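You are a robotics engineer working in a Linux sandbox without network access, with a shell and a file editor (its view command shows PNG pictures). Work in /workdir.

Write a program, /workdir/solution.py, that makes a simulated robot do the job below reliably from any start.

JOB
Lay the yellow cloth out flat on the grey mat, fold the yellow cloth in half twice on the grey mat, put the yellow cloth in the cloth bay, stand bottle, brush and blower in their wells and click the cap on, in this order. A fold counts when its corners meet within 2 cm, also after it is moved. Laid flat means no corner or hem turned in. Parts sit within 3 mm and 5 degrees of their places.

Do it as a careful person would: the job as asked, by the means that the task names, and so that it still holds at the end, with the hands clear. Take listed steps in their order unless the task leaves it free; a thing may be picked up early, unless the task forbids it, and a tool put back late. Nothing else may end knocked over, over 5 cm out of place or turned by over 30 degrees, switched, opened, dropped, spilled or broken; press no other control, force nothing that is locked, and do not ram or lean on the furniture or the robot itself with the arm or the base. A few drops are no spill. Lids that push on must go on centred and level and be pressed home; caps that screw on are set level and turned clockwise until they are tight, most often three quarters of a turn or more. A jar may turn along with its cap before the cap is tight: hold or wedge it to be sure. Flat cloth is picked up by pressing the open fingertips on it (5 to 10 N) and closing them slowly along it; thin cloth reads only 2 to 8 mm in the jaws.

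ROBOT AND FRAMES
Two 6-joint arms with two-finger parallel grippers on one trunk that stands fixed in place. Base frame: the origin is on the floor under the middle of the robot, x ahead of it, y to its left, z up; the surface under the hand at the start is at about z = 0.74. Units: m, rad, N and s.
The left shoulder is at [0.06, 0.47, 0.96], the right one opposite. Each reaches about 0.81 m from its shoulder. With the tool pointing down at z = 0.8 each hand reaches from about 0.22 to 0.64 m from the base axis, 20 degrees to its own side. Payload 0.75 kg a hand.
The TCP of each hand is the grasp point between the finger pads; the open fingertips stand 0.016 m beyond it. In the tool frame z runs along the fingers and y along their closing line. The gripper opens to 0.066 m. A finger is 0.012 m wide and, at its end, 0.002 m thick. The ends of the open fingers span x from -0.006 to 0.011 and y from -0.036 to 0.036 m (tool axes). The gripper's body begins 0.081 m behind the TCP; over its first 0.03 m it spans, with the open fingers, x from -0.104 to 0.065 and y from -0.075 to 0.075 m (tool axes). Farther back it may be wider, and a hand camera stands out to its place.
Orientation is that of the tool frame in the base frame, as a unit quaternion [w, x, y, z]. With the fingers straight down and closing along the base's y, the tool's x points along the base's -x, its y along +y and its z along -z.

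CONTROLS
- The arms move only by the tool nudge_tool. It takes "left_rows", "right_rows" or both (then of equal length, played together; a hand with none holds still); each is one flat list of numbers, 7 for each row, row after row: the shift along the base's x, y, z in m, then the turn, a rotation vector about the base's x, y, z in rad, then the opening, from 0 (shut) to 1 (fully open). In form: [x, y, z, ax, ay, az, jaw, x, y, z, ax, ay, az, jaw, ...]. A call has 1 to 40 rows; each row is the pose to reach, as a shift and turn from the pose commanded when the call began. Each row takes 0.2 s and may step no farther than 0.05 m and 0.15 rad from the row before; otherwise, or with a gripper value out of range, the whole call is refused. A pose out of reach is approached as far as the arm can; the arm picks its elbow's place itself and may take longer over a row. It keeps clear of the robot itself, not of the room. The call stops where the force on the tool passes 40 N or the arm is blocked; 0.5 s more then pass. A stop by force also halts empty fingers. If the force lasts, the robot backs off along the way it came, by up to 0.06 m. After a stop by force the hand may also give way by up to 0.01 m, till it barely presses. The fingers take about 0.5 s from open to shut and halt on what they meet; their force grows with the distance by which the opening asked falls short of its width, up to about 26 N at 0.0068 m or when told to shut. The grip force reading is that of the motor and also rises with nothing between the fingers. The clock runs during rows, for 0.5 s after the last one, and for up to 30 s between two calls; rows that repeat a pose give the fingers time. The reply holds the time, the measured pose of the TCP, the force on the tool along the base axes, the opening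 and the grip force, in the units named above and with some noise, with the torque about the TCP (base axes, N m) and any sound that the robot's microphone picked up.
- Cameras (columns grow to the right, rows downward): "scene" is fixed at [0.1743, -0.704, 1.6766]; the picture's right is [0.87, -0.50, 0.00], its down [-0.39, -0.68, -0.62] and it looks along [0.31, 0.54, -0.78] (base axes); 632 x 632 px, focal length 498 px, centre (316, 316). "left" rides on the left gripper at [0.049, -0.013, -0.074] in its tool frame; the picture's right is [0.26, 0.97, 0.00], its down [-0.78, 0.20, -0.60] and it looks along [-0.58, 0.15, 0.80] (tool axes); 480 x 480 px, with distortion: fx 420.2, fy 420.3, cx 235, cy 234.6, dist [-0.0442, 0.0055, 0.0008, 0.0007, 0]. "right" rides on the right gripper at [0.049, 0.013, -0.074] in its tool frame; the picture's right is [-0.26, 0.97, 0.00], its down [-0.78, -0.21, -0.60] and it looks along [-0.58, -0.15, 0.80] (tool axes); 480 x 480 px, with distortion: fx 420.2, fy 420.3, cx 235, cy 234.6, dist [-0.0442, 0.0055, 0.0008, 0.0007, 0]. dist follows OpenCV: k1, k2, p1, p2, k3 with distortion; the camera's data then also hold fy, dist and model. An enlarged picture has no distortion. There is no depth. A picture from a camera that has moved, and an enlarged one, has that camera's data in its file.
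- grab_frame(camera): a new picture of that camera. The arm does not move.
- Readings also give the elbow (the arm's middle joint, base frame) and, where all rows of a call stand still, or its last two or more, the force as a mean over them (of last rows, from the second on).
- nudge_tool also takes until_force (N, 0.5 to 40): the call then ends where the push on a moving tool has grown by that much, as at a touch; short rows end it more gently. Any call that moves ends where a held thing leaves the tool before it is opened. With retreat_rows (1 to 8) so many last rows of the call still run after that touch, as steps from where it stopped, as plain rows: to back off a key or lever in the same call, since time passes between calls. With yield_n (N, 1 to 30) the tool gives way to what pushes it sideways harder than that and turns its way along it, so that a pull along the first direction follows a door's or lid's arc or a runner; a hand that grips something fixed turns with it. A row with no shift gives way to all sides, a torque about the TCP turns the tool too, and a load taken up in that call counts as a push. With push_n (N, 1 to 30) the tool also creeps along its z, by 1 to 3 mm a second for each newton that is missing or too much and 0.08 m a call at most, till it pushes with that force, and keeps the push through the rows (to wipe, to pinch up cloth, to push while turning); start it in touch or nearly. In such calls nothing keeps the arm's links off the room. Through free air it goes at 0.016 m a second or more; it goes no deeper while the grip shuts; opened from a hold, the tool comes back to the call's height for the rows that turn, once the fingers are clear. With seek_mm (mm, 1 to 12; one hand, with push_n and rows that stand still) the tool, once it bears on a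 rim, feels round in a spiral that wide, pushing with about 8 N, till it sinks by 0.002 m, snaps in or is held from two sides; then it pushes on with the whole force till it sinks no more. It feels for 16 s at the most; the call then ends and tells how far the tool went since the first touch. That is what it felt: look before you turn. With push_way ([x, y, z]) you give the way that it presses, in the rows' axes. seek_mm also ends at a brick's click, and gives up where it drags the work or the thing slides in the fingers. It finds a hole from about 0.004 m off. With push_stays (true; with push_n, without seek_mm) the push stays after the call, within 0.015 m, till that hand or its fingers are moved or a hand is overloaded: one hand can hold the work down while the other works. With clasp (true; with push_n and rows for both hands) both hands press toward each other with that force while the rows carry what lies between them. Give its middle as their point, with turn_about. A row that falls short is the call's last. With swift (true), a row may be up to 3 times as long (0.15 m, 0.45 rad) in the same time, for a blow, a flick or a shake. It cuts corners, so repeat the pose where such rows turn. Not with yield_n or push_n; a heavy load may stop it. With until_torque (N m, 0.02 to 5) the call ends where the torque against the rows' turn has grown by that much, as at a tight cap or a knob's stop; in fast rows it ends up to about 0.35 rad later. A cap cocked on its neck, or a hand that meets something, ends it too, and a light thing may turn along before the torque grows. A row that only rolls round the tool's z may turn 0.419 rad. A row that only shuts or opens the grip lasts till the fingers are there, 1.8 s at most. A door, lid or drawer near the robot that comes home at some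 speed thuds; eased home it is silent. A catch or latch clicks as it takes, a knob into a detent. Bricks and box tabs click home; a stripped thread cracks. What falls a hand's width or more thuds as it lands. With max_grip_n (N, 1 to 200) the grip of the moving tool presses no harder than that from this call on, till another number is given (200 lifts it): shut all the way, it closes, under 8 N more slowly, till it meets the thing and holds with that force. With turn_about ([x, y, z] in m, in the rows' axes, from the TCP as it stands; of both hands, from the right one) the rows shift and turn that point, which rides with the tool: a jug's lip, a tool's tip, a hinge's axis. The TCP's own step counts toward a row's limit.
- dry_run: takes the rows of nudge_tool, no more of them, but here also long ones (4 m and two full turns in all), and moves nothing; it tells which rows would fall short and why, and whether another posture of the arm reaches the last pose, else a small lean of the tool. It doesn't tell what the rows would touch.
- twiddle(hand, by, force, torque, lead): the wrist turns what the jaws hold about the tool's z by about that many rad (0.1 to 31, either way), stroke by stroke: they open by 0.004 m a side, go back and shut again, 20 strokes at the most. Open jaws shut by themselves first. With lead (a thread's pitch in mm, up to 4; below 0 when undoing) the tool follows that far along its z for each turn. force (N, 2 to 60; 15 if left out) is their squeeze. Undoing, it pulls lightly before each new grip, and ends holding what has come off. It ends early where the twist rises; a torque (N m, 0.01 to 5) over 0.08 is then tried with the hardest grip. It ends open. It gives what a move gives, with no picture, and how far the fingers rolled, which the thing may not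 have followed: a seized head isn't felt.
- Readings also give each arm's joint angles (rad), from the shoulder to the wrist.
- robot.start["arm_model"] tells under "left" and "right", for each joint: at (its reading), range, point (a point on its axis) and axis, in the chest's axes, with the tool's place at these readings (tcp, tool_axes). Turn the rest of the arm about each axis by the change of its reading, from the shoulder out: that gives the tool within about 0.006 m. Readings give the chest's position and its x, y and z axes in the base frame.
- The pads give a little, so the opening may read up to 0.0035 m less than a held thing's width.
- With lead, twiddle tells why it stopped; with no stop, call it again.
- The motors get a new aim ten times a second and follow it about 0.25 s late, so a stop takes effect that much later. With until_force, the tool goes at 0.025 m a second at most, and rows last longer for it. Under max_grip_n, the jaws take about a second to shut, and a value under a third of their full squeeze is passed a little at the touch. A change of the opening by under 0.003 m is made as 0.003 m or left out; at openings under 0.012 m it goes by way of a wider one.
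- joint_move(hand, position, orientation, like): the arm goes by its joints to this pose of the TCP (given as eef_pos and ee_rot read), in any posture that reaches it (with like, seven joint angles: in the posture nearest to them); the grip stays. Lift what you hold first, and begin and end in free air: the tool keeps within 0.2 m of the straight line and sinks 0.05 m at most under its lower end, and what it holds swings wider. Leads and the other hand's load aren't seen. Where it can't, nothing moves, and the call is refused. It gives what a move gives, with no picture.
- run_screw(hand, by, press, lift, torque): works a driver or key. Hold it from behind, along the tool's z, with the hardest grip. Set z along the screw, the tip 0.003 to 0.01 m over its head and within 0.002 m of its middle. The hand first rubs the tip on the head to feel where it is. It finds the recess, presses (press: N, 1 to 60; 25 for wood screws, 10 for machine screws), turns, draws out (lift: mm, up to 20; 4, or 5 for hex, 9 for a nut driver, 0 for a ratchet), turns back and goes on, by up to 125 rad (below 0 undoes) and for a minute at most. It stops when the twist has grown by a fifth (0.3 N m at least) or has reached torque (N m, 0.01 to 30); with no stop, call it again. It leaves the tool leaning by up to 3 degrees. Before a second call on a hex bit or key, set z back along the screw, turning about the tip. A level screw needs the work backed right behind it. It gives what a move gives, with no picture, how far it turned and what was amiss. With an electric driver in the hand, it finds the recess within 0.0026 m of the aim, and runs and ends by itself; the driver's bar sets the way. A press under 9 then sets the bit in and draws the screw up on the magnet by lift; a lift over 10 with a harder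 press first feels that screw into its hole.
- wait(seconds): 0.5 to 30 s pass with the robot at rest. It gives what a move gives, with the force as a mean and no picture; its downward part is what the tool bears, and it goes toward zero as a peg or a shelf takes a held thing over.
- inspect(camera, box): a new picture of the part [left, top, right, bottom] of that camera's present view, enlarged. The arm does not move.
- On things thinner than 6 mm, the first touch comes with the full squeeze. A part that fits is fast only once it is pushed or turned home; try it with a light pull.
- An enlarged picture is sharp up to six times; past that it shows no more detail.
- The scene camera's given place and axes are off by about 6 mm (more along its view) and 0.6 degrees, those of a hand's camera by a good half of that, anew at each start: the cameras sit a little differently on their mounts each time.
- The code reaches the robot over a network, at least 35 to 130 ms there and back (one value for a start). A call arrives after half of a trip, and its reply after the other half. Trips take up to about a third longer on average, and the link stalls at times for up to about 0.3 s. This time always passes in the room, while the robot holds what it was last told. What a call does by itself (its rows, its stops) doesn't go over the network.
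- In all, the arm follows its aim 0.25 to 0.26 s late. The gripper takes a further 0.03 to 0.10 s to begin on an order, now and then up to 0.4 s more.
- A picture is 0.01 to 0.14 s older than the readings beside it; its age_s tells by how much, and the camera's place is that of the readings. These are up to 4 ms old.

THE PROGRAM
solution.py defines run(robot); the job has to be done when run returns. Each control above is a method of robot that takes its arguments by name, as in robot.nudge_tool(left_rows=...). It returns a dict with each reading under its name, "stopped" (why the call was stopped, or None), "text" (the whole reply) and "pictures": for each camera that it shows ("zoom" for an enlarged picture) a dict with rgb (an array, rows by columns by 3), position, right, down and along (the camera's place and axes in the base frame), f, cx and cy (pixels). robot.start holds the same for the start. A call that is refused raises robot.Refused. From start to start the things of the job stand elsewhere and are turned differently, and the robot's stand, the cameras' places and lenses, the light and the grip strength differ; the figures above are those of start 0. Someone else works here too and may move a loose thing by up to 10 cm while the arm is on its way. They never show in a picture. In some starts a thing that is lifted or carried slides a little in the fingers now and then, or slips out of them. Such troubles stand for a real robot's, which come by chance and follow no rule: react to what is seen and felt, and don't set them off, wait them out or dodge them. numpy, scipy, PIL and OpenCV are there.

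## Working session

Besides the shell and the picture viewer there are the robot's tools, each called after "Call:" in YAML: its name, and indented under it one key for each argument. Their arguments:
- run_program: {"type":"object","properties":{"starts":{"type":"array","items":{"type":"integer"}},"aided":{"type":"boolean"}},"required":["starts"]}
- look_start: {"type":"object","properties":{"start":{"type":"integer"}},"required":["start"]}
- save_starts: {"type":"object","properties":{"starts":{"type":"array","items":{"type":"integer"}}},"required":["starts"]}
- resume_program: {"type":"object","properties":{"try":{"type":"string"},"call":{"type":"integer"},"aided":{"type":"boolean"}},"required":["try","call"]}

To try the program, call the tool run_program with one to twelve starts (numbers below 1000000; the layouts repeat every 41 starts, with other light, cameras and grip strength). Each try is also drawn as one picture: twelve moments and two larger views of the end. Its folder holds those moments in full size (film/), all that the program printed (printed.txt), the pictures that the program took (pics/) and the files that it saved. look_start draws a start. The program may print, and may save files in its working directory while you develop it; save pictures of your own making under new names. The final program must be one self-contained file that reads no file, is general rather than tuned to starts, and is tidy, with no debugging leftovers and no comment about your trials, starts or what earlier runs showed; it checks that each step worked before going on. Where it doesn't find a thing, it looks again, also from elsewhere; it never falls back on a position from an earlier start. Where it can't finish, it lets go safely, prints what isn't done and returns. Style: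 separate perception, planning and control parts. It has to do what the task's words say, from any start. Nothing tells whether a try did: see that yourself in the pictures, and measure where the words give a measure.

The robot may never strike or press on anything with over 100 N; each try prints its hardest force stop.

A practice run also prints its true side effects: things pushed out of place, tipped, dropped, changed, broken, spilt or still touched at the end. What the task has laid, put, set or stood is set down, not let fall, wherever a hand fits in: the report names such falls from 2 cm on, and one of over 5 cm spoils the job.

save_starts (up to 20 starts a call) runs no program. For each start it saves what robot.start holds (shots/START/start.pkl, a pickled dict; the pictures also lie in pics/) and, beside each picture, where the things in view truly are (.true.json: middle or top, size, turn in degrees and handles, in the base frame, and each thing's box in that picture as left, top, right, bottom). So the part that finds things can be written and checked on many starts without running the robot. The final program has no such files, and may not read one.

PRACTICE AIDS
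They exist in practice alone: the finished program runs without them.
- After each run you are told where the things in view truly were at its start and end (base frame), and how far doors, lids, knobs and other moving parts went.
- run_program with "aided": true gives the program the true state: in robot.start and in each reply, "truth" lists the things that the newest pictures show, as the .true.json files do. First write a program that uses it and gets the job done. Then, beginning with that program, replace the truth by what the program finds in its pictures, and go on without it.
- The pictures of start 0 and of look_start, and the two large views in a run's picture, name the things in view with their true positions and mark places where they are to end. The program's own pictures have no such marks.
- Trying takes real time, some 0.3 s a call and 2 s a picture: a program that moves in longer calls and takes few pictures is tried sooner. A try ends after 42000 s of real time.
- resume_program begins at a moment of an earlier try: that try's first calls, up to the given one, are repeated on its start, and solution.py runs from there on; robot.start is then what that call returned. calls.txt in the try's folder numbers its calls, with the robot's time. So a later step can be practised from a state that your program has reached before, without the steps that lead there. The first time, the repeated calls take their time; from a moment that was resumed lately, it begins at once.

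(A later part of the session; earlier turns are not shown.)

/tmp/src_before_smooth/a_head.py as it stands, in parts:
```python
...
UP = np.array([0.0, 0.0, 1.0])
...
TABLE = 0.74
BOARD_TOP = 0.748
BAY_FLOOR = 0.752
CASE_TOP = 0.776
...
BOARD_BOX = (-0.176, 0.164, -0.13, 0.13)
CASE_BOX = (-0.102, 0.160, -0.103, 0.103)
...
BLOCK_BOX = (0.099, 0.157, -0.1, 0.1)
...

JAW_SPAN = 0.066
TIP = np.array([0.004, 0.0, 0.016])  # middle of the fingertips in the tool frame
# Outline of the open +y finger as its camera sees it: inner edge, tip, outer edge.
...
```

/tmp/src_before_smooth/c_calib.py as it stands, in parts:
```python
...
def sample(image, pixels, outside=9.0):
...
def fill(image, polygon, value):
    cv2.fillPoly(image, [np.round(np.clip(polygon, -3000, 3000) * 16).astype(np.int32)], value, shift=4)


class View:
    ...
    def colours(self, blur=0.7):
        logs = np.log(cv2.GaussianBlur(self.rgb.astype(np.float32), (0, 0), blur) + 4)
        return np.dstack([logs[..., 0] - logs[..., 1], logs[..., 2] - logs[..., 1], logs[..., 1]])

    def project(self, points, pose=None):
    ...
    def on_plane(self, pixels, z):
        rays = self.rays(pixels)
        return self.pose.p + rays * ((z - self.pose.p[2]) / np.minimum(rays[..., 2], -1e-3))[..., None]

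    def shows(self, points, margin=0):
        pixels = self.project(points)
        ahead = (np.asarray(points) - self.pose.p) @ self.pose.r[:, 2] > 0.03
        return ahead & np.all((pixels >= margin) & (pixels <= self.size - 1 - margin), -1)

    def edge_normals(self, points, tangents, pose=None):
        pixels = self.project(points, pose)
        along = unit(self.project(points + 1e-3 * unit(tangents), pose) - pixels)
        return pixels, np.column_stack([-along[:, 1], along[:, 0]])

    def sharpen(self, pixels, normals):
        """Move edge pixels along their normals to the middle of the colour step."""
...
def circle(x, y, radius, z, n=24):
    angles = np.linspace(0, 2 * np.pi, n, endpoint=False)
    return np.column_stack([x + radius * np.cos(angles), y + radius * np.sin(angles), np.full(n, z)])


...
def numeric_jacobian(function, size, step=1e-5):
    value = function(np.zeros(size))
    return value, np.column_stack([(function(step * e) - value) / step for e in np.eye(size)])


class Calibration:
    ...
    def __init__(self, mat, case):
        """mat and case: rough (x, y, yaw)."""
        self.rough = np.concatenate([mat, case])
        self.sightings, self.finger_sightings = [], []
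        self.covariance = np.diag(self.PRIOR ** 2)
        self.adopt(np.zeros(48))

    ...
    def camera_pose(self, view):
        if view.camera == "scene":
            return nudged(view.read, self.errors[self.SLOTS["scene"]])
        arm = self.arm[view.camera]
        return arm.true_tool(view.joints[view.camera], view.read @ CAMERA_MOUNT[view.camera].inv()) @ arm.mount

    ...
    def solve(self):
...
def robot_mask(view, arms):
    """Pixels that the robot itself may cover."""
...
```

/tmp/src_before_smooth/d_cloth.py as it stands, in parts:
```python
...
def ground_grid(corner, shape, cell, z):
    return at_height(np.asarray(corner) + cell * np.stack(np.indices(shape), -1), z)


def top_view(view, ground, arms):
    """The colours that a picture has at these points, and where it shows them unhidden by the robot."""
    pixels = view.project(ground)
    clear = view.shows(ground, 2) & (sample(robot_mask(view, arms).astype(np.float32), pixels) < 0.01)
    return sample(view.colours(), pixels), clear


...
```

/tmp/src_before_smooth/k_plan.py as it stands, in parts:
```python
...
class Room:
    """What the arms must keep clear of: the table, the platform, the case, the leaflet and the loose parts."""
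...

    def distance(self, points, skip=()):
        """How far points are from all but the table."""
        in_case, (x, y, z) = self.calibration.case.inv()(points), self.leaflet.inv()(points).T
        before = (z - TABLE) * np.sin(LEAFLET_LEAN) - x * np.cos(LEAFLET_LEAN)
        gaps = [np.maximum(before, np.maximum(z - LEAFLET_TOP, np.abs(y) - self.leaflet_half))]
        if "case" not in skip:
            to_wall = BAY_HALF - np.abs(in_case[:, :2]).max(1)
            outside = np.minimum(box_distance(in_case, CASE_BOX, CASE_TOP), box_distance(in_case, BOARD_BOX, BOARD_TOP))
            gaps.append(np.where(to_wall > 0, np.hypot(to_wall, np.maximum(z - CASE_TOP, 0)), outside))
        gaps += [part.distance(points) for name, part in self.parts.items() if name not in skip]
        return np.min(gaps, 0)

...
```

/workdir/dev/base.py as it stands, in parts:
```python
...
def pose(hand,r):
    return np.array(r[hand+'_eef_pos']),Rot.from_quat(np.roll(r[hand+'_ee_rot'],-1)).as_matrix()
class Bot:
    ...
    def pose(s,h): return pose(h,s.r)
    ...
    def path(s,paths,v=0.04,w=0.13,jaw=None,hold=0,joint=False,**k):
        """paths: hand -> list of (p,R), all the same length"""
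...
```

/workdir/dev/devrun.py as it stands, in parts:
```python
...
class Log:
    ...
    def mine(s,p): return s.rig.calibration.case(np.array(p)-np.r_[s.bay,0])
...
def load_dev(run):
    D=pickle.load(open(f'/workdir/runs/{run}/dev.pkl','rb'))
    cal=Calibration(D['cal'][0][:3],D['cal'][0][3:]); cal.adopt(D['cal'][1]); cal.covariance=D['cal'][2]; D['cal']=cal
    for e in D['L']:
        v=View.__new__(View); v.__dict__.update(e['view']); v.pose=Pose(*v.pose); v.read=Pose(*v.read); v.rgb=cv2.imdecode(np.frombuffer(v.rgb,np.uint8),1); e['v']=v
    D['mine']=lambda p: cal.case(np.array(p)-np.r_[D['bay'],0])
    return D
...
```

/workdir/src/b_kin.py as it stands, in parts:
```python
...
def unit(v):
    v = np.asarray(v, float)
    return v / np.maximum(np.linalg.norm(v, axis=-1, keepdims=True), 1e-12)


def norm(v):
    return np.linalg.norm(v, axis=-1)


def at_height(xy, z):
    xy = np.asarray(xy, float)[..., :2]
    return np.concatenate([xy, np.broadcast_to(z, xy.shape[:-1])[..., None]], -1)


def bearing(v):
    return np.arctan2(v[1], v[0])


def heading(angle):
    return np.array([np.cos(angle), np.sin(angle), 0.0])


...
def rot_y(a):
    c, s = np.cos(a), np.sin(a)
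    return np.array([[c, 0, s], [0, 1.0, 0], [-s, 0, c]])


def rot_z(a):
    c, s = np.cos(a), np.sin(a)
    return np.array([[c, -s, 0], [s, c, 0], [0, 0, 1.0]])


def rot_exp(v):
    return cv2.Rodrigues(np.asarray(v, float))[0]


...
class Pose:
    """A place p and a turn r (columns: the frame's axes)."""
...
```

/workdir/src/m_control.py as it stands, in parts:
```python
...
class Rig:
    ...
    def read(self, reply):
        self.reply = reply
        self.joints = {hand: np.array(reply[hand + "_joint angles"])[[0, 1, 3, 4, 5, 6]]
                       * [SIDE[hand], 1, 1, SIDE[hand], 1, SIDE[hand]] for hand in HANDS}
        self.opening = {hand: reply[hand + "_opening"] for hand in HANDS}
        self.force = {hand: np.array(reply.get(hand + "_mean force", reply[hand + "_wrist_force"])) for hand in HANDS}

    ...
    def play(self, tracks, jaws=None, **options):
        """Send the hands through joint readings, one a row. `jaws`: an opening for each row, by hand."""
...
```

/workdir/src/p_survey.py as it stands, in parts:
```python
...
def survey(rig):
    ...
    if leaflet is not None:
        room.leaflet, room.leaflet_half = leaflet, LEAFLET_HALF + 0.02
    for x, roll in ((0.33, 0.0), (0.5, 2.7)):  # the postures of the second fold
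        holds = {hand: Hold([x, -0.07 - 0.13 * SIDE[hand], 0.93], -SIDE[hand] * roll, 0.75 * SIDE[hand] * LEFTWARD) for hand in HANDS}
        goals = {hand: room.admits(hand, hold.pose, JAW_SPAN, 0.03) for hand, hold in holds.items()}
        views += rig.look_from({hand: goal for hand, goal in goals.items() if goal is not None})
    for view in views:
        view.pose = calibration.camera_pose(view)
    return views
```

View /tmp/a.png

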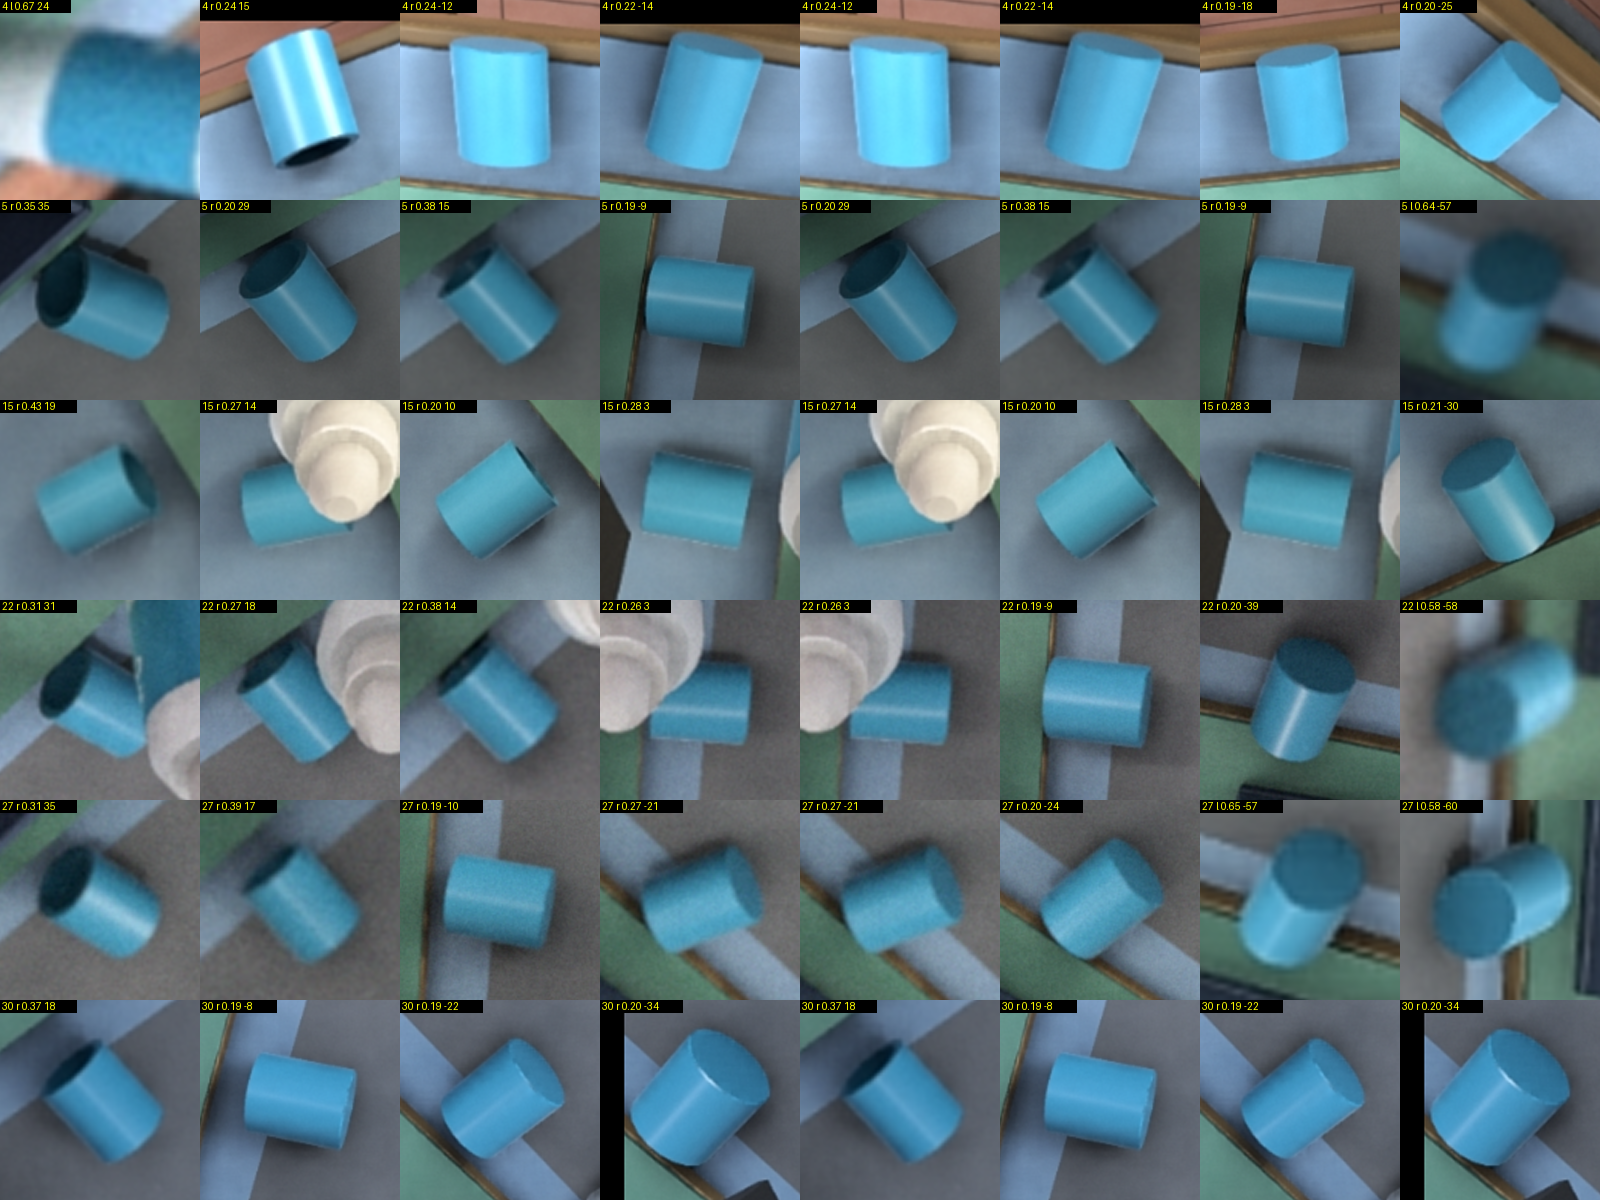

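View /tmp/b.png

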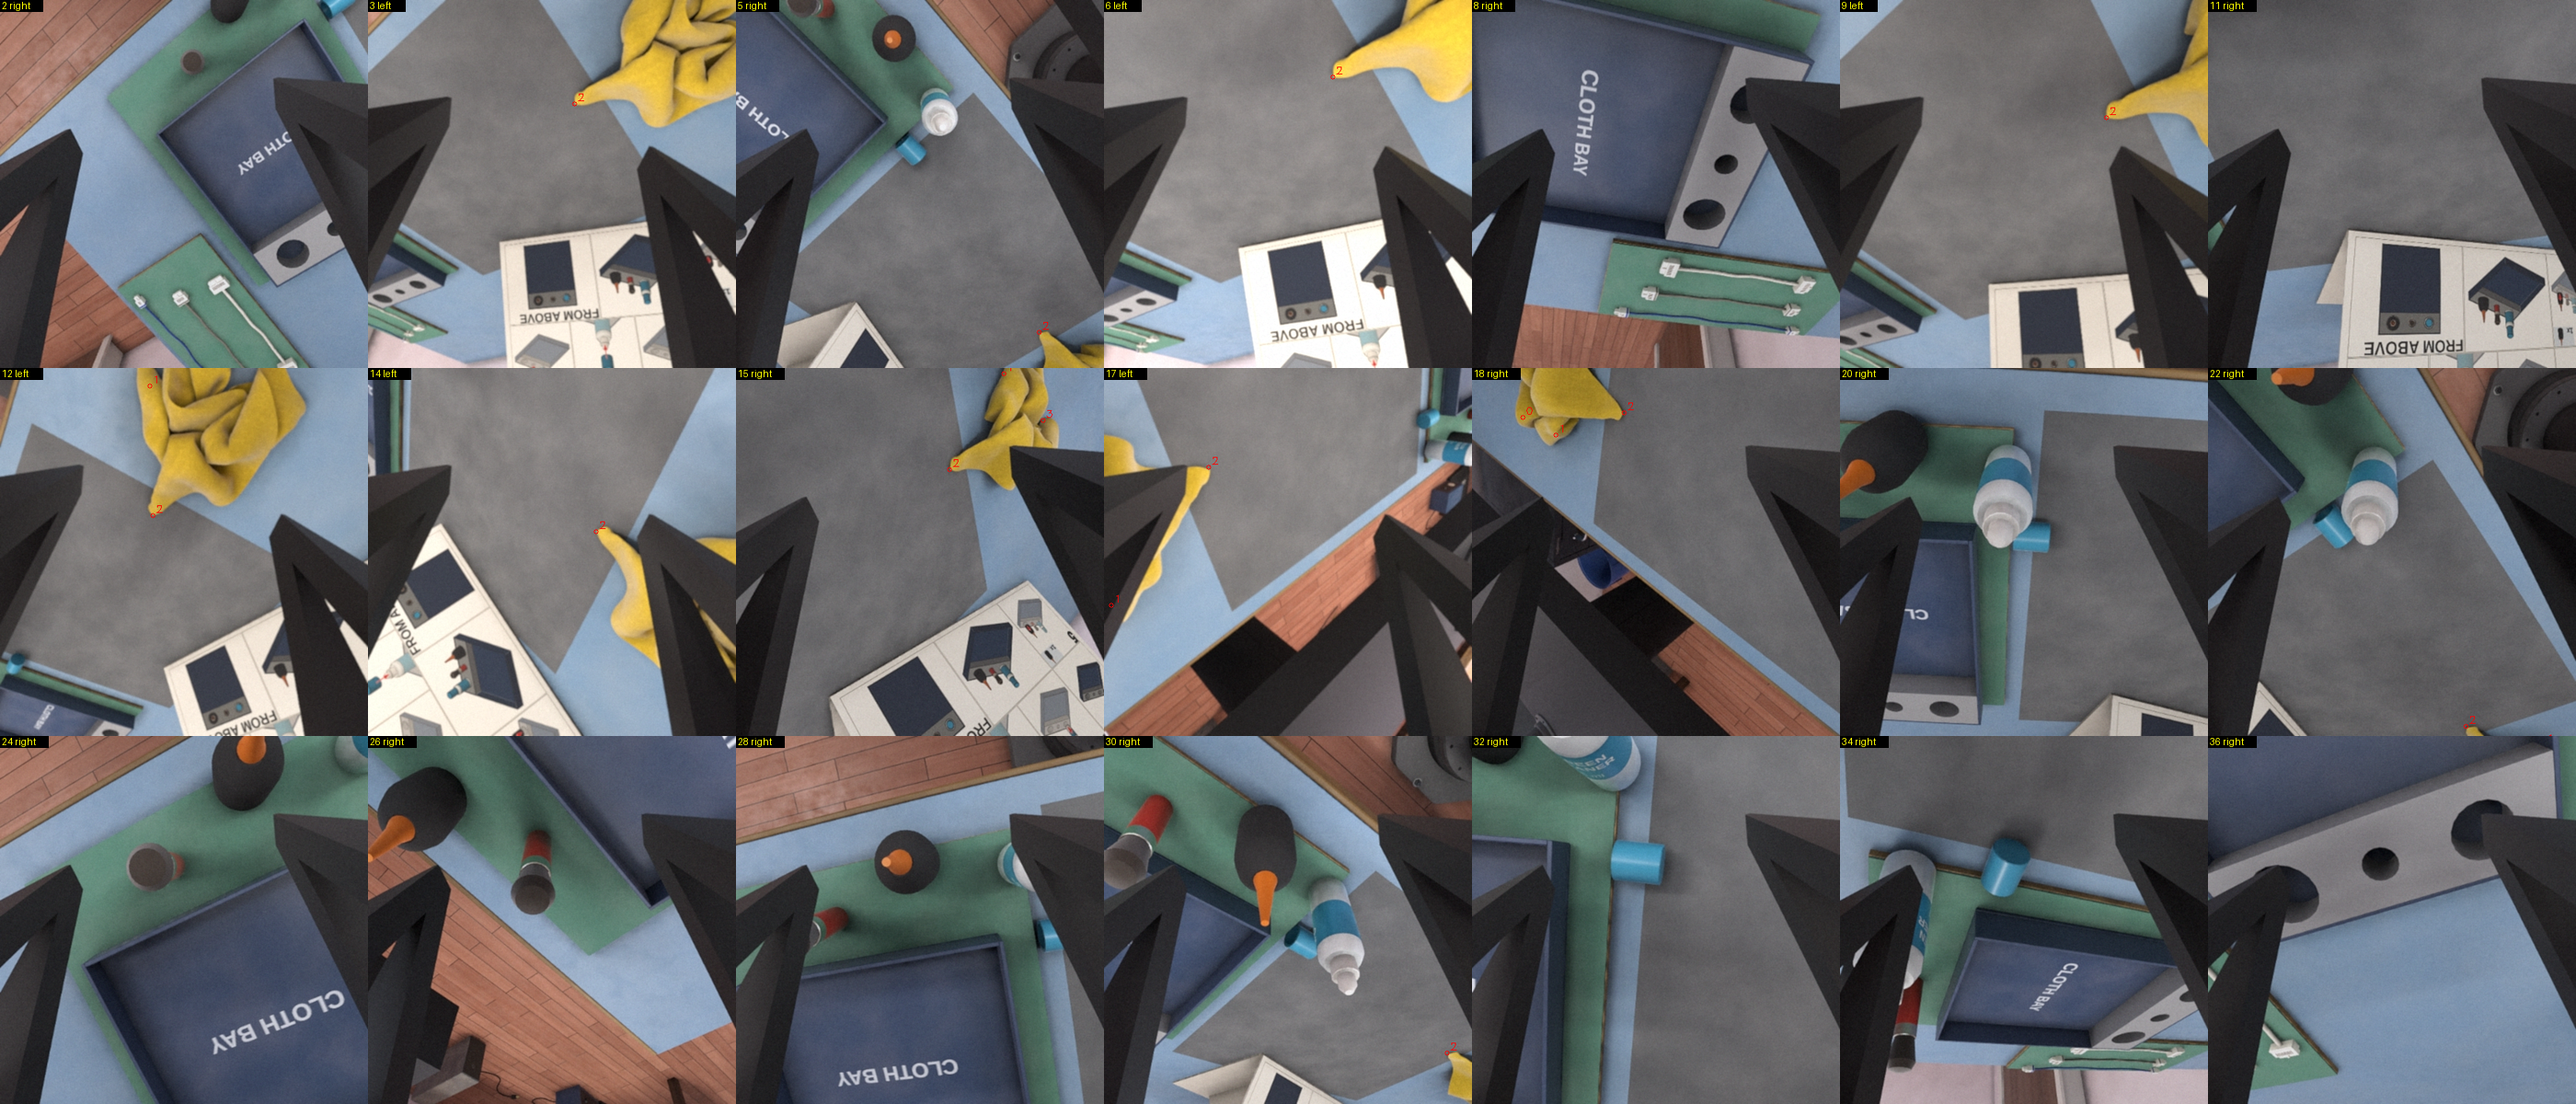

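```bash
cd /workdir/dev; cat > pdata.py <<'E'
import sys; sys.path.insert(0,'/workdir/dev')
from devrun import *
FULL={'bottle':'screen cleaner bottle','brush':'red vent brush','blower':'black dust blower','cap':'blue spray cap'}
def true_part(t,mine,case):
    c=mine(t['centre']); h=t['size'][2]
    if t['tilt']<30: a=UP
    else:
        a=heading(np.radians(t['yaw']-90)); a*=np.sign(a@(c-case.p)); a=a*np.sin(np.radians(t['tilt']))+UP*np.cos(np.radians(t['tilt']))
    return c-h/2*a,a
def data(pat):
    for r in sorted(glob.glob('/workdir/runs/'+pat)):
        D=load_dev(os.path.basename(r)); D['name']=os.path.basename(r)
        for e in D['L']: e['v'].pose=D['cal'].camera_pose(e['v'])
        yield D
E
cat > /tmp/st.py <<'E'
from pdata import *
B={'white':('bottle',.016,[.008,.02,.07]),'label':('bottle',.016,[.034,.062]),'red':('brush',.0094,[.015,.035]),'steel':('brush',.009,[.052]),'bristle':('brush',.010,[.07]),'black':('blower',.02,[.015,.035]),'orange':('blower',.004,[.075]),'cap':('cap',.012,[.008,.02])}
S={k:[] for k in list(B)+['table','mat','board','case']}; W=[]
for D in data('044*'):
    T=D['L'][-1]['truth']; cal=D['cal']; V=[e['v'] for e in D['L'] if e['v'].camera=='right']
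    cols=[v.colours() for v in V]
    def samp(v,c,P):
        P=np.array(P); ok=v.shows(P,5); px=v.project(P); ok&=sample(robot_mask(v,cal.arm).astype(np.float32),px)<.01
        return sample(c,px)[ok]
    mat=np.median(np.vstack([samp(v,c,cal.mat([[x,y,TABLE] for x in (-.1,0,.1) for y in (-.1,0,.05)])) for v,c in zip(V,cols)]),0); W.append(mat)
    for v,c in zip(V,cols):
        S['mat']+=list(samp(v,c,cal.mat([[0,-.1,TABLE],[-.1,0,TABLE]]))-mat); S['table']+=list(samp(v,c,cal.case([[0,-.17,TABLE],[.2,0,TABLE],[-.195,0,TABLE]]))-mat)
        S['board']+=list(samp(v,c,cal.case([[0,-.118,.748],[-.115,0,.748]]))-mat); S['case']+=list(samp(v,c,cal.case([[0,-.08,.752],[-.06,0,.752]]))-mat)
        for k,(n,r,hs) in B.items():
            f,a=true_part(T[FULL[n]],D['mine'],cal.case); to=v.pose.p-f-.04*a; 
            if abs(unit(to)@a)>.9: continue
            u=unit(to-(to@a)*a); w=np.cross(a,u)
            S[k]+=list(samp(v,c,[f+h*a+r*(np.cos(t)*u+np.sin(t)*w) for h in hs for t in (-.7,0,.7)])-mat)
print(np.array(W))
for k,x in S.items(): x=np.array(x); print(k,len(x),*[np.percentile(x[:,i],[5,25,50,75,95]).round(2) for i in range(3)])
E
PYTHONPATH=. python /tmp/st.py
```

```text
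Traceback (most recent call last):
  File "/tmp/st.py", line 1, in <module>
    from pdata import *
  File "/workdir/dev/pdata.py", line 2, in <module>
    from devrun import *
  File "/workdir/dev/devrun.py", line 3, in <module>
    from exp import *
  File "/workdir/dev/exp.py", line 3, in <module>
    from lib import *
  File "/workdir/dev/lib.py", line 3, in <module>
    for _f in sorted(glob.glob('/workdir/src/*.py')): exec(compile(open(_f).read(),_f,'exec'))
                                                      ~~~~^^^^^^^^^^^^^^^^^^^^^^^^^^^^^^^^^^^^
  File "/workdir/src/a_head.py", line 10, in <module>
    import cv2
ModuleNotFoundError: No module named 'cv2'
```

```bash
cd /workdir/dev; echo $PYTHONPATH; cp /tmp/st.py t_st.py; python t_st.py
```

```text
[[-0.0333  0.0552  4.577 ]
 [ 0.079  -0.0557  4.9112]
 [ 0.0217 -0.0524  4.6338]
 [ 0.0133  0.0173  4.7054]
 [-0.0183  0.023   4.6106]
 [ 0.0051  0.0003  4.7517]
 [-0.0451  0.0898  4.6105]
 [ 0.0054 -0.0185  4.6212]
 [ 0.0054 -0.0432  4.8288]
 [-0.042   0.0525  4.7404]
 [-0.0316  0.0124  4.5901]
 [ 0.0016 -0.0212  4.5387]]
white 315 [-0.15 -0.08 -0.01  0.    0.01] [-0.07 -0.03 -0.01  0.    0.06] [-0.02  0.42  0.62  0.72  0.88]
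label 212 [-0.87 -0.8  -0.71 -0.62 -0.38] [0.1  0.16 0.18 0.19 0.22] [-0.14  0.11  0.25  0.4   0.58]
red 210 [0.71 0.88 0.98 1.04 1.12] [-0.19 -0.16 -0.12 -0.09 -0.04] [-1.06 -0.79 -0.61 -0.39 -0.1 ]
steel 98 [-0.32 -0.23  0.    0.04  0.08] [-0.19 -0.11 -0.05 -0.01  0.03] [-0.19  0.01  0.19  0.42  0.9 ]
bristle 83 [0.02 0.05 0.08 0.1  0.14] [-0.11 -0.07 -0.05 -0.03 -0.  ] [-0.78 -0.6  -0.41 -0.25 -0.02]
black 209 [-0.04 -0.01  0.01  0.02  0.04] [-0.05 -0.01 -0.    0.01  0.03] [-1.43 -1.16 -0.84 -0.54 -0.36]
orange 84 [0.07 0.53 0.61 0.65 0.68] [-1.03 -0.93 -0.8  -0.64  0.03] [-0.44 -0.29 -0.06  0.18  0.33]
cap 265 [-0.82 -0.78 -0.72 -0.64 -0.4 ] [0.09 0.15 0.17 0.18 0.21] [-0.29  0.02  0.25  0.44  0.61]
table 148 [-0.19 -0.18 -0.17 -0.15  0.01] [-0.    0.12  0.13  0.14  0.15] [0.18 0.3  0.36 0.41 0.51]
mat 119 [-0.01 -0.    0.    0.    0.01] [-0.01 -0.   -0.    0.    0.01] [-0.09 -0.01  0.04  0.09  0.17]
board 121 [-0.34 -0.32 -0.31 -0.28 -0.16] [-0.15 -0.14 -0.13 -0.1   0.31] [-0.99 -0.17 -0.05  0.09  0.19]
case 127 [-0.16 -0.13 -0.11 -0.1  -0.08] [0.15 0.19 0.22 0.23 0.24] [-0.38 -0.29 -0.23 -0.12  0.01]
```

```bash
cd /workdir; python - <<'E'
s=open('src/a_head.py').read()
s=s.replace('''
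JAW_SPAN = 0.066''','''# The parts are solids of revolution. Rings from the foot up: height, radius, and the colour from there to the next ring.
PROFILES = {
    "bottle": [(0, 0.0148, "white"), (0.0015, 0.016, "white"), (0.03, 0.016, "teal"), (0.0665, 0.016, "white"),
               (0.073, 0.016, "white"), (0.0792, 0.0128, "white"), (0.0793, 0.0092, "white"), (0.0913, 0.0092, "white"),
               (0.0914, 0.006, "white"), (0.098, 0.006, "white"), (0.1025, 0.003, None)],
    "brush": [(0, 0.0084, "red"), (0.0012, 0.0095, "red"), (0.0474, 0.0095, "steel"), (0.0576, 0.0089, "bristle"),
              (0.0785, 0.0118, "bristle"), (0.084, 0.008, None)],
    "blower": [(0, 0.018, "black"), (0.0025, 0.02, "black"), (0.044, 0.02, "black"), (0.056, 0.017, "black"),
               (0.066, 0.0067, "orange"), (0.076, 0.0043, "orange"), (0.1, 0.002, None)],
    "cap": [(0, 0.012, "teal"), (0.028, 0.012, None)]}
CAP_SEAT = 0.0792  # the height of the cap's rim on the bottle

JAW_SPAN = 0.066''')
open('src/a_head.py','w').write(s)
E
cat > src/e_parts.py <<'E'
# ======================================================================================================
# Perception: the parts
# ======================================================================================================
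# Colours as their mean and spread, relative to the mat's grey.
PART_COLOURS = {"white": ((-0.03, -0.01, 0.62), (0.07, 0.05, 0.3)), "teal": ((-0.7, 0.17, 0.15), (0.18, 0.07, 0.6)),
                "red": ((0.95, -0.12, -0.6), (0.22, 0.09, 0.5)), "steel": ((-0.05, -0.05, 0.2), (0.17, 0.09, 0.6)),
                "bristle": ((0.08, -0.05, -0.4), (0.06, 0.05, 0.4)), "black": ((0.01, 0.0, -0.9), (0.05, 0.05, 0.45)),
                "orange": ((0.62, -0.82, -0.05), (0.12, 0.22, 0.4))}
BACKDROPS = {"table": ((-0.17, 0.13, 0.3), (0.05, 0.045, 0.3)), "board": ((-0.31, -0.13, -0.1), (0.06, 0.05, 0.4)),
             "mat": ((0.0, 0.0, 0.0), (0.03, 0.03, 0.2)), "case": ((-0.12, 0.22, -0.35), (0.06, 0.06, 0.45)),
             "cloth": ((0.17, -0.95, 0.55), (0.1, 0.3, 0.4)), "floor": ((0.42, -0.14, 0.0), (0.14, 0.1, 0.4))}
KEY_COLOURS = {"bottle": ("teal", 0.048), "brush": ("red", 0.024), "blower": ("orange", 0.077), "cap": ("teal", 0.014)}  # with heights
# How freely a part's pose may change in a fit: shifts along its own axes, and turns about them.
STANDING_PLAY = np.array([0.02, 0.02, 0.0007, 0.008, 0.008, 1e-4])
LYING_PLAY = np.array([0.001, 0.02, 0.02, 0.4, 0.015, 1e-4])
HELD_PLAY = np.array([0.005, 0.0015, 0.005, 0.012, 0.12, 1e-4])
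SEATED_PLAY = np.array([0.0007, 0.0007, 0.008, 0.025, 0.025, 1e-4])


def support_height(case, point):
    """The height of what bears a thing at this point."""
    x, y, _ = case.inv()(point)
    for (x0, x1, y0, y1), top in ((BLOCK_BOX, CASE_TOP), (CASE_BOX, BAY_FLOOR), (BOARD_BOX, BOARD_TOP)):
        if x0 < x < x1 and y0 < y < y1:
            return top
    return TABLE


class Part:
    """A part with its pose: the origin is the middle of its foot, and z runs to its top."""

    def __init__(self, name, pose):
        self.name, self.pose, self.axis = name, pose, pose.r[:, 2]
        self.heights, self.radii, self.colours = (np.array(column) for column in zip(*PROFILES[name]))
        self.length, self.radius = self.heights[-1], self.radii.max()
        self.middle = pose([0, 0, self.length / 2])
        self.upright, self.lying = self.axis[2] > 0.9, abs(self.axis[2]) < 0.5

    @staticmethod
    def resting(name, case, point, yaw=None):
        """Standing with its foot at a point, or lying with its middle there and its top to the bearing `yaw`."""
        floor, part = support_height(case, point), Part(name, Pose(point, np.eye(3)))
        if yaw is None:
            return Part(name, Pose(at_height(point, floor), np.eye(3)))
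        turn = rot_z(yaw) @ rot_y(np.pi / 2)
        return Part(name, Pose(at_height(point, floor + part.radii[1]) - part.length / 2 * turn[:, 2], turn))

    def reversed(self):
        return Part(self.name, self.pose @ Pose([0, 0, self.length], np.diag([1.0, -1, -1])))

    def distance(self, points):
        local = self.pose.inv()(points)
        beyond = np.column_stack([norm(local[:, :2]) - self.radius, np.abs(local[:, 2] - self.length / 2) - self.length / 2])
        return norm(np.maximum(beyond, 0)) + np.minimum(beyond.max(1), 0)

    def hull(self):
        """Points on its surface, in its own frame."""
        heights = np.linspace(0.002, self.length, 2 + int(self.length / 0.02))
        return np.vstack([circle(0, 0, np.interp(height, self.heights, self.radii), height, 8) for height in heights])

    def rings(self, count=24):
        return np.array([circle(0, 0, radius, height, count) for height, radius in zip(self.heights, self.radii)])

    def draw(self, view, corner, shape, scale=1.0):
        """An image of the index of the band that is seen, else -1, from the pixel `corner` on; and the order of drawing."""
        pixels = ((view.project(self.pose(self.rings())) - corner) * scale).astype(np.float32)
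        order = np.argsort(-np.abs((self.heights[1:] + self.heights[:-1]) / 2 - self.pose.inv()(view.pose.p)[2]))
        image = np.zeros(shape, np.uint8)
        for band in order:
            fill(image, cv2.convexHull(pixels[band:band + 2].reshape(-1, 2))[:, 0], int(band) + 1)
        return image.astype(int) - 1, order

    def edges(self, view):
        """Its visible edges: points and directions in its own frame, and the colours on their two sides."""
        eye, rings, lines = self.pose.inv()(view.pose.p), self.rings(40), []
        for k, ring in enumerate(rings):
            lines.append((ring, np.roll(ring, -1, 0) - np.roll(ring, 1, 0), k - 1, k))
        for k, (rise, widening) in enumerate(zip(np.diff(self.heights), np.diff(self.radii))):
            cosine = (self.radii[k] + widening / rise * (eye[2] - self.heights[k])) / norm(eye[:2])
            for side in (1, -1) if rise > 0.004 and abs(cosine) < 1 else ():
                out = heading(bearing(eye) + side * np.arccos(cosine))
                ends = self.radii[k:k + 2, None] * out + self.heights[k:k + 2, None] * UP
                limb = np.linspace(*ends, int(rise / 0.0015) + 2)[1:-1]
                lines.append((limb, np.tile(ends[1] - ends[0], (len(limb), 1)), k, k))
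        points, tangents = (np.vstack([line[column] for line in lines]) for column in (0, 1))
        owners = np.vstack([np.tile(line[2:], (len(line[0]), 1)) for line in lines])
        pixels, normals = view.edge_normals(self.pose(points), tangents @ self.pose.r.T)
        inside = view.shows(self.pose(points), 4)
        bands, order = self.draw(view, np.zeros(2), view.size[::-1])
        sides = np.column_stack([bands[tuple(np.round(pixels[inside] + s * 1.6 * normals[inside]).astype(int).T[::-1])] for s in (-1, 1)])
        front = sides[np.arange(len(sides)), np.append(np.argsort(order), -1)[sides].argmax(1)]
        colours = self.colours[sides]
        seen = (owners[inside] == front[:, None]).any(1) & (colours[:, 0] != colours[:, 1])
        return points[inside][seen], tangents[inside][seen], colours[seen]


def mat_grey(views, calibration):
    """By camera: the colour that the mat has in its pictures."""
    ground = calibration.mat(ground_grid([-0.15, -0.15], (11, 11), 0.03, TABLE))
    samples = {}
    for view in views:
        colours, clear = top_view(view, ground, calibration.arm)
        samples.setdefault(view.camera, []).extend(colours[clear & (np.abs(colours[..., :2]).max(-1) < 0.2)])
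    return {camera: np.median(found, 0) if len(found) > 10 else np.array([0, 0, 4.7]) for camera, found in samples.items()}


class Sight:
    """A picture as the chance of each part's colour at each pixel. `clear`: where nothing known is in front."""

    def __init__(self, view, calibration, others=()):
        self.view = view
        self.colours = view.colours() - calibration.grey[view.camera].astype(np.float32)
        fits = {name: np.exp(-0.5 * (((self.colours - np.float32(mean)) / np.float32(spread)) ** 2).sum(-1))
                for name, (mean, spread) in {**PART_COLOURS, **BACKDROPS}.items()}
        backdrop = sum(fits[name] for name in BACKDROPS) + 0.02
        self.chance = {name: fits[name] / (fits[name] + backdrop) for name in PART_COLOURS}
        self.bare = (fits["table"] + fits["board"]) / backdrop
        self.clear = ~robot_mask(view, calibration.arm)
        for part in others:
            self.hide(part)

    def hide(self, part):
        if self.view.shows(part.middle, -150):
            covered = part.draw(self.view, np.zeros(2), self.clear.shape)[0] >= 0
            self.clear &= cv2.dilate(covered.astype(np.uint8), np.ones((5, 5), np.uint8)) == 0

    def blobs(self, colour):
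        """The middles of the largest patches of a colour."""
        mask = cv2.morphologyEx(((self.chance[colour] > 0.6) & self.clear).astype(np.uint8), cv2.MORPH_CLOSE, np.ones((5, 5), np.uint8))
        _, _, stats, middles = cv2.connectedComponentsWithStats(mask)
        return [middles[k] for k in 1 + np.argsort(-stats[1:, cv2.CC_STAT_AREA])[:4] if stats[k, cv2.CC_STAT_AREA] > 12]

    def match(self, part):
        """How well the picture shows the part there, up to 1, and how much its word counts."""
        view = self.view
        if not view.shows(part.middle, -20):
            return 0.0, 0.0
        step = 0.0015 * view.focal[0] / norm(part.middle - view.pose.p)  # pixels between samples
        outline = view.project(part.pose(part.hull()))
        corner = outline.min(0) - 5 * step
        shape = np.minimum((outline.max(0) - corner) / step + 6, 150).astype(int)[::-1]
        bands = part.draw(view, corner, shape, 1 / step)[0]
        pixels = corner + step * np.stack(np.indices(shape)[::-1], -1)
        clear = sample(self.clear.astype(np.uint8), pixels, 0) > 0
        around = (cv2.dilate((bands >= 0).astype(np.uint8), np.ones((7, 7), np.uint8)) > 0) & (bands < 0) & clear
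        scores, weights = [], []
        for colour in set(part.colours[:-1]):
            own = np.isin(bands, np.flatnonzero(part.colours == colour)) & clear
            if own.any():
                chance = sample(self.chance[colour], pixels, 0)
                spill = chance[around].sum() / max(own.sum(), around.sum() / 2) if colour == KEY_COLOURS[part.name][0] else 0
                scores.append(chance[own].mean() - min(spill, 1))
                weights.append(np.sqrt(own.sum()))
        if not scores:
            return 0.0, 0.0
        return np.average(scores, weights=weights), clear[bands >= 0].mean() * min(step / 2, 1.5)


def match(sights, part):
    scores, weights = np.transpose([sight.match(part) for sight in sights])
    return scores @ weights / (weights.sum() + 0.15)


def climb(sights, part, moves):
    """Try moves (shift, turn about the middle) in the part's own frame, in ever smaller steps, while it matches better."""
    best, middle = match(sights, part), Pose([0, 0, part.length / 2], np.eye(3))
    for size in (1.0, 0.5, 0.25):
        for _ in range(4):
            before = best
            for move in np.vstack([moves, -np.array(moves)]) * size:
                moved = Part(part.name, part.pose @ middle @ Pose(move[:3], rot_exp(move[3:])) @ middle.inv())
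                best, part = max((best, part), (match(sights, moved), moved), key=lambda option: option[0])
            if best == before:
                break
    return best, part


def fit_edges(sights, part, play):
    """Fit the part's edges to those in the pictures, within the given play."""
    start, errors = part.pose, np.zeros(6)

    def placed(by):
        return start @ Pose(by[:3], rot_exp(by[3:]))
    for reach in (0.003, 0.0015, 0.0008):
        part, found = Part(part.name, placed(errors)), []
        for sight in sights:
            view = sight.view
            points, tangents, colours = part.edges(view)
            if len(points) < 8:
                continue
            pixels, normals = view.edge_normals(part.pose(points), tangents @ part.pose.r.T)
            size = view.focal[0] / norm(part.middle - view.pose.p)
            offsets = np.arange(-max(reach * size, 1.5) - 3, max(reach * size, 1.5) + 3.1, 0.5)
            lines = pixels[:, None] + offsets[:, None] * normals[:, None]
            level = sum(sample(sight.chance[colour], lines, 0) * ((colours[:, 1:] == colour) * 1.0 - (colours[:, :1] == colour))
                        for colour in set(part.colours[:-1]))
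            rise = ndimage.correlate1d(level, np.r_[[-1] * 6, 0, [1] * 6] / 6)[:, 6:-6]
            best = rise.argmax(1)
            pixels = view.sharpen(pixels + offsets[6:-6][best][:, None] * normals, normals)
            good = (rise.max(1) > 0.3) & (sample(sight.clear.astype(np.uint8), lines, 0).min(1) > 0)
            found.append((view, points[good], view.sharpen(pixels, normals)[good], normals[good], size))
        if sum(len(entry[1]) for entry in found) < 15:
            return None
        for _ in range(4):
            residuals, slopes = numeric_jacobian(lambda by: np.concatenate([
                ((view.project(placed(errors + by)(points)) - pixels) * normals).sum(1) / (0.6 + size * reach / 5)
                for view, points, pixels, normals, size in found]), 6)
            trust = 0.2 / (1 + residuals ** 2)
            errors -= np.linalg.solve(slopes.T @ (trust[:, None] * slopes) + np.diag(play ** -2.0),
                                      slopes.T @ (trust * residuals) + errors / play ** 2)
    return Part(part.name, placed(errors))


def locate_part(name, sights, room, expected=None):
    """The part as it stands or lies somewhere on the table; None if the pictures do not show it."""
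    case, (colour, height) = room.calibration.case, KEY_COLOURS[name]
    lying = Part.resting(name, case, case.p, 0.0)
    options = [] if expected is None else [expected]
    for sight in sights:
        for pixel in sight.blobs(colour):
            guesses = [Part.resting(name, case, sight.view.on_plane(pixel, BOARD_TOP + height))]
            point = sight.view.on_plane(pixel, TABLE + lying.radius)
            guesses += [Part.resting(name, case, point + (lying.length / 2 - height) * heading(yaw), yaw)
                        for yaw in np.arange(0, np.pi if name == "cap" else 2 * np.pi, np.pi / 8)]
            guesses = [part for part in guesses if room.on_table(part.middle)]
            options += [part for part in guesses[:1] if part.upright] + sorted(guesses[1:], key=lambda part: -sight.match(part)[0])[:1]
    options = sorted(((match(sights, part), part) for part in options), key=lambda option: -option[0])
    finalists = [part for lies in (False, True) for part in islice((part for score, part in options if score > 0.1 and part.lying == lies), 1)]
    shift, turn = 0.006 * np.eye(6)[:3], 0.2 * np.eye(6)[3]
    results = [climb(sights, part, [shift[1], shift[2], turn] if part.lying else shift[:2]) for part in finalists]
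    score, part = max(results, key=lambda option: option[0], default=(0, None))
    if score < 0.42:
        return None
    if part.lying or part.upright:
        rests = Part.resting(name, case, *((part.middle, bearing(part.axis)) if part.lying else (part.pose.p,)))
        part = max(part, rests, key=lambda option: match(sights, option) + 0.02 * (option is rests))
    return fit_edges(sights, part, LYING_PLAY if part.lying else STANDING_PLAY) or part


def hollow_evidence(sights, cap):
    """Above zero as far as the pictures show the cap's opening at its foot; below zero, at its top."""
    evidence = 0.0
    for sight, (sign, height) in product(sights, ((1, 0.0), (-1, cap.length))):
        view = sight.view
        eye = cap.pose.inv()(view.pose.p) - height * UP
        side = [cap.radius * heading(bearing(eye) + angle) + z * UP for angle in (-0.7, 0, 0.7) for z in (0.008, 0.014, 0.02)]
        pixels = view.project(cap.pose(np.vstack([circle(0, 0, 0.004, height, 8), side])))
        facing = -sign * unit(eye)[2]
        if facing > 0.25 and view.shows(cap.middle, 20) and sample(sight.clear.astype(np.uint8), pixels, 0).all():
            light = sample(sight.colours, pixels)[:, 2]
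            darkness = np.median(light[8:]) - np.median(light[:8])
            evidence += sign * np.clip((darkness - 0.55) / 0.3, -1, 1) * min(facing / 0.45, 1) * min(0.3 / norm(eye), 1) ** 2
    return evidence
E
python - <<'E'
s=open('/workdir/src/k_plan.py').read()
s=s.replace('''    def distance(self, points, skip=()):''','''    def on_table(self, point):
        """Whether a point is over the part of the table that the job's things can be on."""
        x, y, _ = self.calibration.case.inv()(point)
        before_leaflet = self.leaflet.inv()(point)[0] < 0 or abs(self.leaflet.inv()(point)[1]) > self.leaflet_half
        return bool(-0.225 < x < 0.32 and -0.36 < y < 0.8 and before_leaflet)

    def distance(self, points, skip=()):''')
open('/workdir/src/k_plan.py','w').write(s)
s=open('/workdir/src/p_survey.py').read()
s=s.replace("    return views\n","    calibration.grey = mat_grey(views, calibration)\n    return views\n")
open('/workdir/src/p_survey.py','w').write(s)
s=open('/workdir/src/c_calib.py').read()
s=s.replace("        self.sightings, self.finger_sightings = [], []\n","        self.sightings, self.finger_sightings = [], []\n        self.grey = {}  # by camera: the colour of neutral grey\n")
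open('/workdir/src/c_calib.py','w').write(s)
E
cat > dev/t_parts.py <<'E'
from pdata import *
for D in data(sys.argv[1]):
    cal=D['cal']; room=Room(cal); room.leaflet,room.leaflet_half=Pose(*D['leaflet']),.23; T=D['L'][-1]['truth']
    SV=[e['v'] for e in D['L'] if e['stage']=='start']; cal.grey=mat_grey(SV,cal); t0=time.time()
    S=[Sight(v,cal) for v in SV if v.camera=='right'][:3]; out=[]; found=[]
    def err(p,n):
        if p is None: return None
        f,a=true_part(T[FULL[n]],D['mine'],cal.case); c=f+a*T[FULL[n]]['size'][2]/2
        return '%s %.0f'%(r3(p.middle-c),np.degrees(np.arccos(np.clip(p.axis@a,-1,1))))
    for n in ('blower','bottle','brush','cap'):
        p=locate_part(n,S,room); 
        ev=''
        if p is not None and n=='cap':
            e=hollow_evidence(S,p); ev='ev%.1f'%e
            if e<0: p=p.reversed()
        out.append((n[:3],err(p,n),'%.2f'%match(S,p) if p else '',ev))
        if p is not None: found.append(p); [s.hide(p) for s in S]
    print(D['name'][4:],'%.1fs'%(time.time()-t0),*[' '.join(map(str,o)) for o in out],sep=' | '); out=[]; t0=time.time()
    for n in ('blower','bottle','brush','cap'):
        for e in [e for e in D['L'] if e['stage']==FULL[n]][:2]:
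            S=[Sight(e['v'],cal,[p for p in found if p.name!=n])]; p=locate_part(n,S,room); ev=''
            if p is not None and n=='cap':
                x=hollow_evidence(S,p); ev='ev%.1f'%x
                if x<0: p=p.reversed()
            out.append((err(p,n),'%.2f'%match(S,p) if p else '',ev))
    print('     %.1fs'%(time.time()-t0),*[' '.join(map(str,o)) for o in out],sep=' | ')
E
cd dev; python t_parts.py '044*' 2>&1 | sed 's/, /,/g'
```

```text
start0 | 1.9s | blo [-1,0,0] 0 0.62  | bot [0,1,-1] 1 0.72  | bru [0,0,0] 0 0.54  | cap [-1,0,0] 0 0.71 ev0.6
     2.4s | [0,0,0] 0 0.73  | [0,0,0] 0 0.75  | [0,0,-1] 0 0.80  | [1,1,0] 1 0.73  | None   | [0,0,0] 0 0.67  | [0,0,0] 0 0.81 ev1.0 | [0,0,0] 0 0.81 ev1.0
start1 | 1.8s | blo None   | bot [0,0,0] 0 0.71  | bru [0,0,0] 0 0.43  | cap [0,0,0] 0 0.70 ev0.6
     2.3s | [-1,0,0] 6 0.57  | [-1,1,1] 9 0.50  | [0,0,0] 0 0.77  | [0,0,1] 0 0.76  | None   | [0,0,0] 0 0.63  | [0,0,0] 0 0.76 ev1.0 | [0,0,0] 0 0.83 ev1.0
start15 | 1.9s | blo [0,0,0] 0 0.63  | bot [0,0,0] 0 0.66  | bru [0,0,-1] 6 0.68  | cap [0,0,0] 1 0.72 ev-0.2
     2.3s | [0,0,0] 0 0.68  | [0,0,0] 0 0.73  | [2,-1,-7] 0 0.80  | [4,1,-7] 1 0.79  | [-1,-2,-1] 5 0.78  | [0,-1,-1] 6 0.74  | [-1,-1,-1] 180 0.82 ev0.0 | [1,0,-1] 179 0.79 ev0.0
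start22 | 2.3s | blo [0,0,0] 0 0.70  | bot [0,0,0] 0 0.69  | bru [0,0,0] 0 0.62  | cap [0,-1,1] 3 0.76 ev0.0
     2.3s | [0,0,0] 0 0.71  | [0,0,0] 0 0.75  | [0,0,0] 0 0.69  | [0,-1,0] 0 0.71  | None   | [0,0,0] 0 0.56  | [1,0,0] 1 0.83 ev0.0 | [0,-1,-1] 179 0.77 ev-0.5
start26 | 1.8s | blo None   | bot [0,0,0] 0 0.67  | bru [0,0,0] 0 0.48  | cap [0,0,0] 0 0.78 ev1.4
     2.3s | [-1,1,0] 7 0.72  | [-1,1,1] 8 0.71  | [-1,0,1] 0 0.70  | [0,0,0] 0 0.70  | None   | [0,1,0] 0 0.66  | [0,0,0] 0 0.76 ev1.0 | [-1,1,0] 0 0.80 ev1.0
start27 | 1.9s | blo [0,0,0] 0 0.61  | bot [0,1,-1] 1 0.68  | bru [0,0,0] 0 0.56  | cap [0,0,1] 2 0.79 ev0.0
     2.6s | [0,0,0] 0 0.72  | [0,0,0] 0 0.72  | [0,0,0] 0 0.79  | [0,0,0] 0 0.78  | [0,0,0] 0 0.57  | [1,0,0] 0 0.66  | [0,0,0] 1 0.82 ev0.0 | [1,0,-1] 1 0.82 ev0.5
start30 | 1.9s | blo [0,0,0] 0 0.58  | bot [0,0,-1] 1 0.65  | bru [0,0,0] 0 0.52  | cap [0,1,0] 2 0.71 ev0.4
     2.4s | [0,0,0] 0 0.68  | [0,0,0] 0 0.72  | [0,-1,0] 1 0.72  | [0,0,0] 1 0.74  | [0,0,0] 0 0.53  | [0,0,0] 0 0.64  | [0,0,0] 1 0.81 ev0.0 | [0,1,0] 1 0.80 ev0.7
start31 | 1.9s | blo [0,0,0] 0 0.63  | bot [0,0,0] 0 0.65  | bru [0,1,-1] 2 0.62  | cap [0,0,0] 0 0.74 ev0.7
     2.3s | [0,0,0] 0 0.72  | [0,1,0] 0 0.75  | [3,0,-7] 1 0.71  | [0,0,0] 0 0.71  | [0,1,-2] 2 0.75  | [3,2,-2] 2 0.73  | [0,0,0] 0 0.79 ev1.0 | [0,0,-1] 0 0.81 ev1.0
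start35 | 2.0s | blo None   | bot [0,0,0] 0 0.67  | bru [0,-1,0] 1 0.54  | cap [0,-1,0] 0 0.73 ev0.6
     2.6s | [0,1,2] 3 0.72  | [-1,0,2] 4 0.76  | [0,0,0] 0 0.70  | [0,0,0] 0 0.72  | [0,0,0] 0 0.52  | [0,0,0] 0 0.65  | [0,-1,0] 0 0.83 ev1.0 | [0,0,0] 0 0.81 ev1.0
start4 | 1.7s | blo None   | bot [0,0,0] 0 0.66  | bru None   | cap [0,1,0] 179 0.57 ev0.0
     2.5s | [-1,0,0] 0 0.43  | [0,0,0] 0 0.52  | [2,0,-7] 0 0.80  | [0,0,0] 0 0.78  | [0,0,0] 0 0.52  | [-1,0,0] 0 0.66  | [0,1,0] 180 0.80 ev0.0 | [0,1,0] 0 0.80 ev-0.5
start5 | 1.8s | blo [0,0,0] 0 0.64  | bot [1,1,-1] 1 0.68  | bru None   | cap [1,0,0] 1 0.75 ev0.0
     2.2s | [0,0,0] 0 0.73  | [0,1,0] 0 0.74  | [1,0,-1] 1 0.72  | [1,1,0] 1 0.73  | None   | [0,0,0] 0 0.69  | [0,0,-1] 0 0.82 ev0.0 | [1,1,-1] 0 0.74 ev0.9
start8 | 2.2s | blo [0,0,0] 0 0.64  | bot [1,0,0] 0 0.72  | bru [0,0,-1] 2 0.64  | cap [0,0,0] 0 0.78 ev0.7
     2.4s | [0,0,0] 0 0.73  | [0,1,0] 0 0.73  | [4,0,-7] 1 0.76  | [0,0,0] 0 0.78  | [-1,0,-2] 2 0.76  | [-1,0,-1] 2 0.70  | [0,0,0] 0 0.80 ev1.0 | [0,0,0] 0 0.81 ev1.0
```

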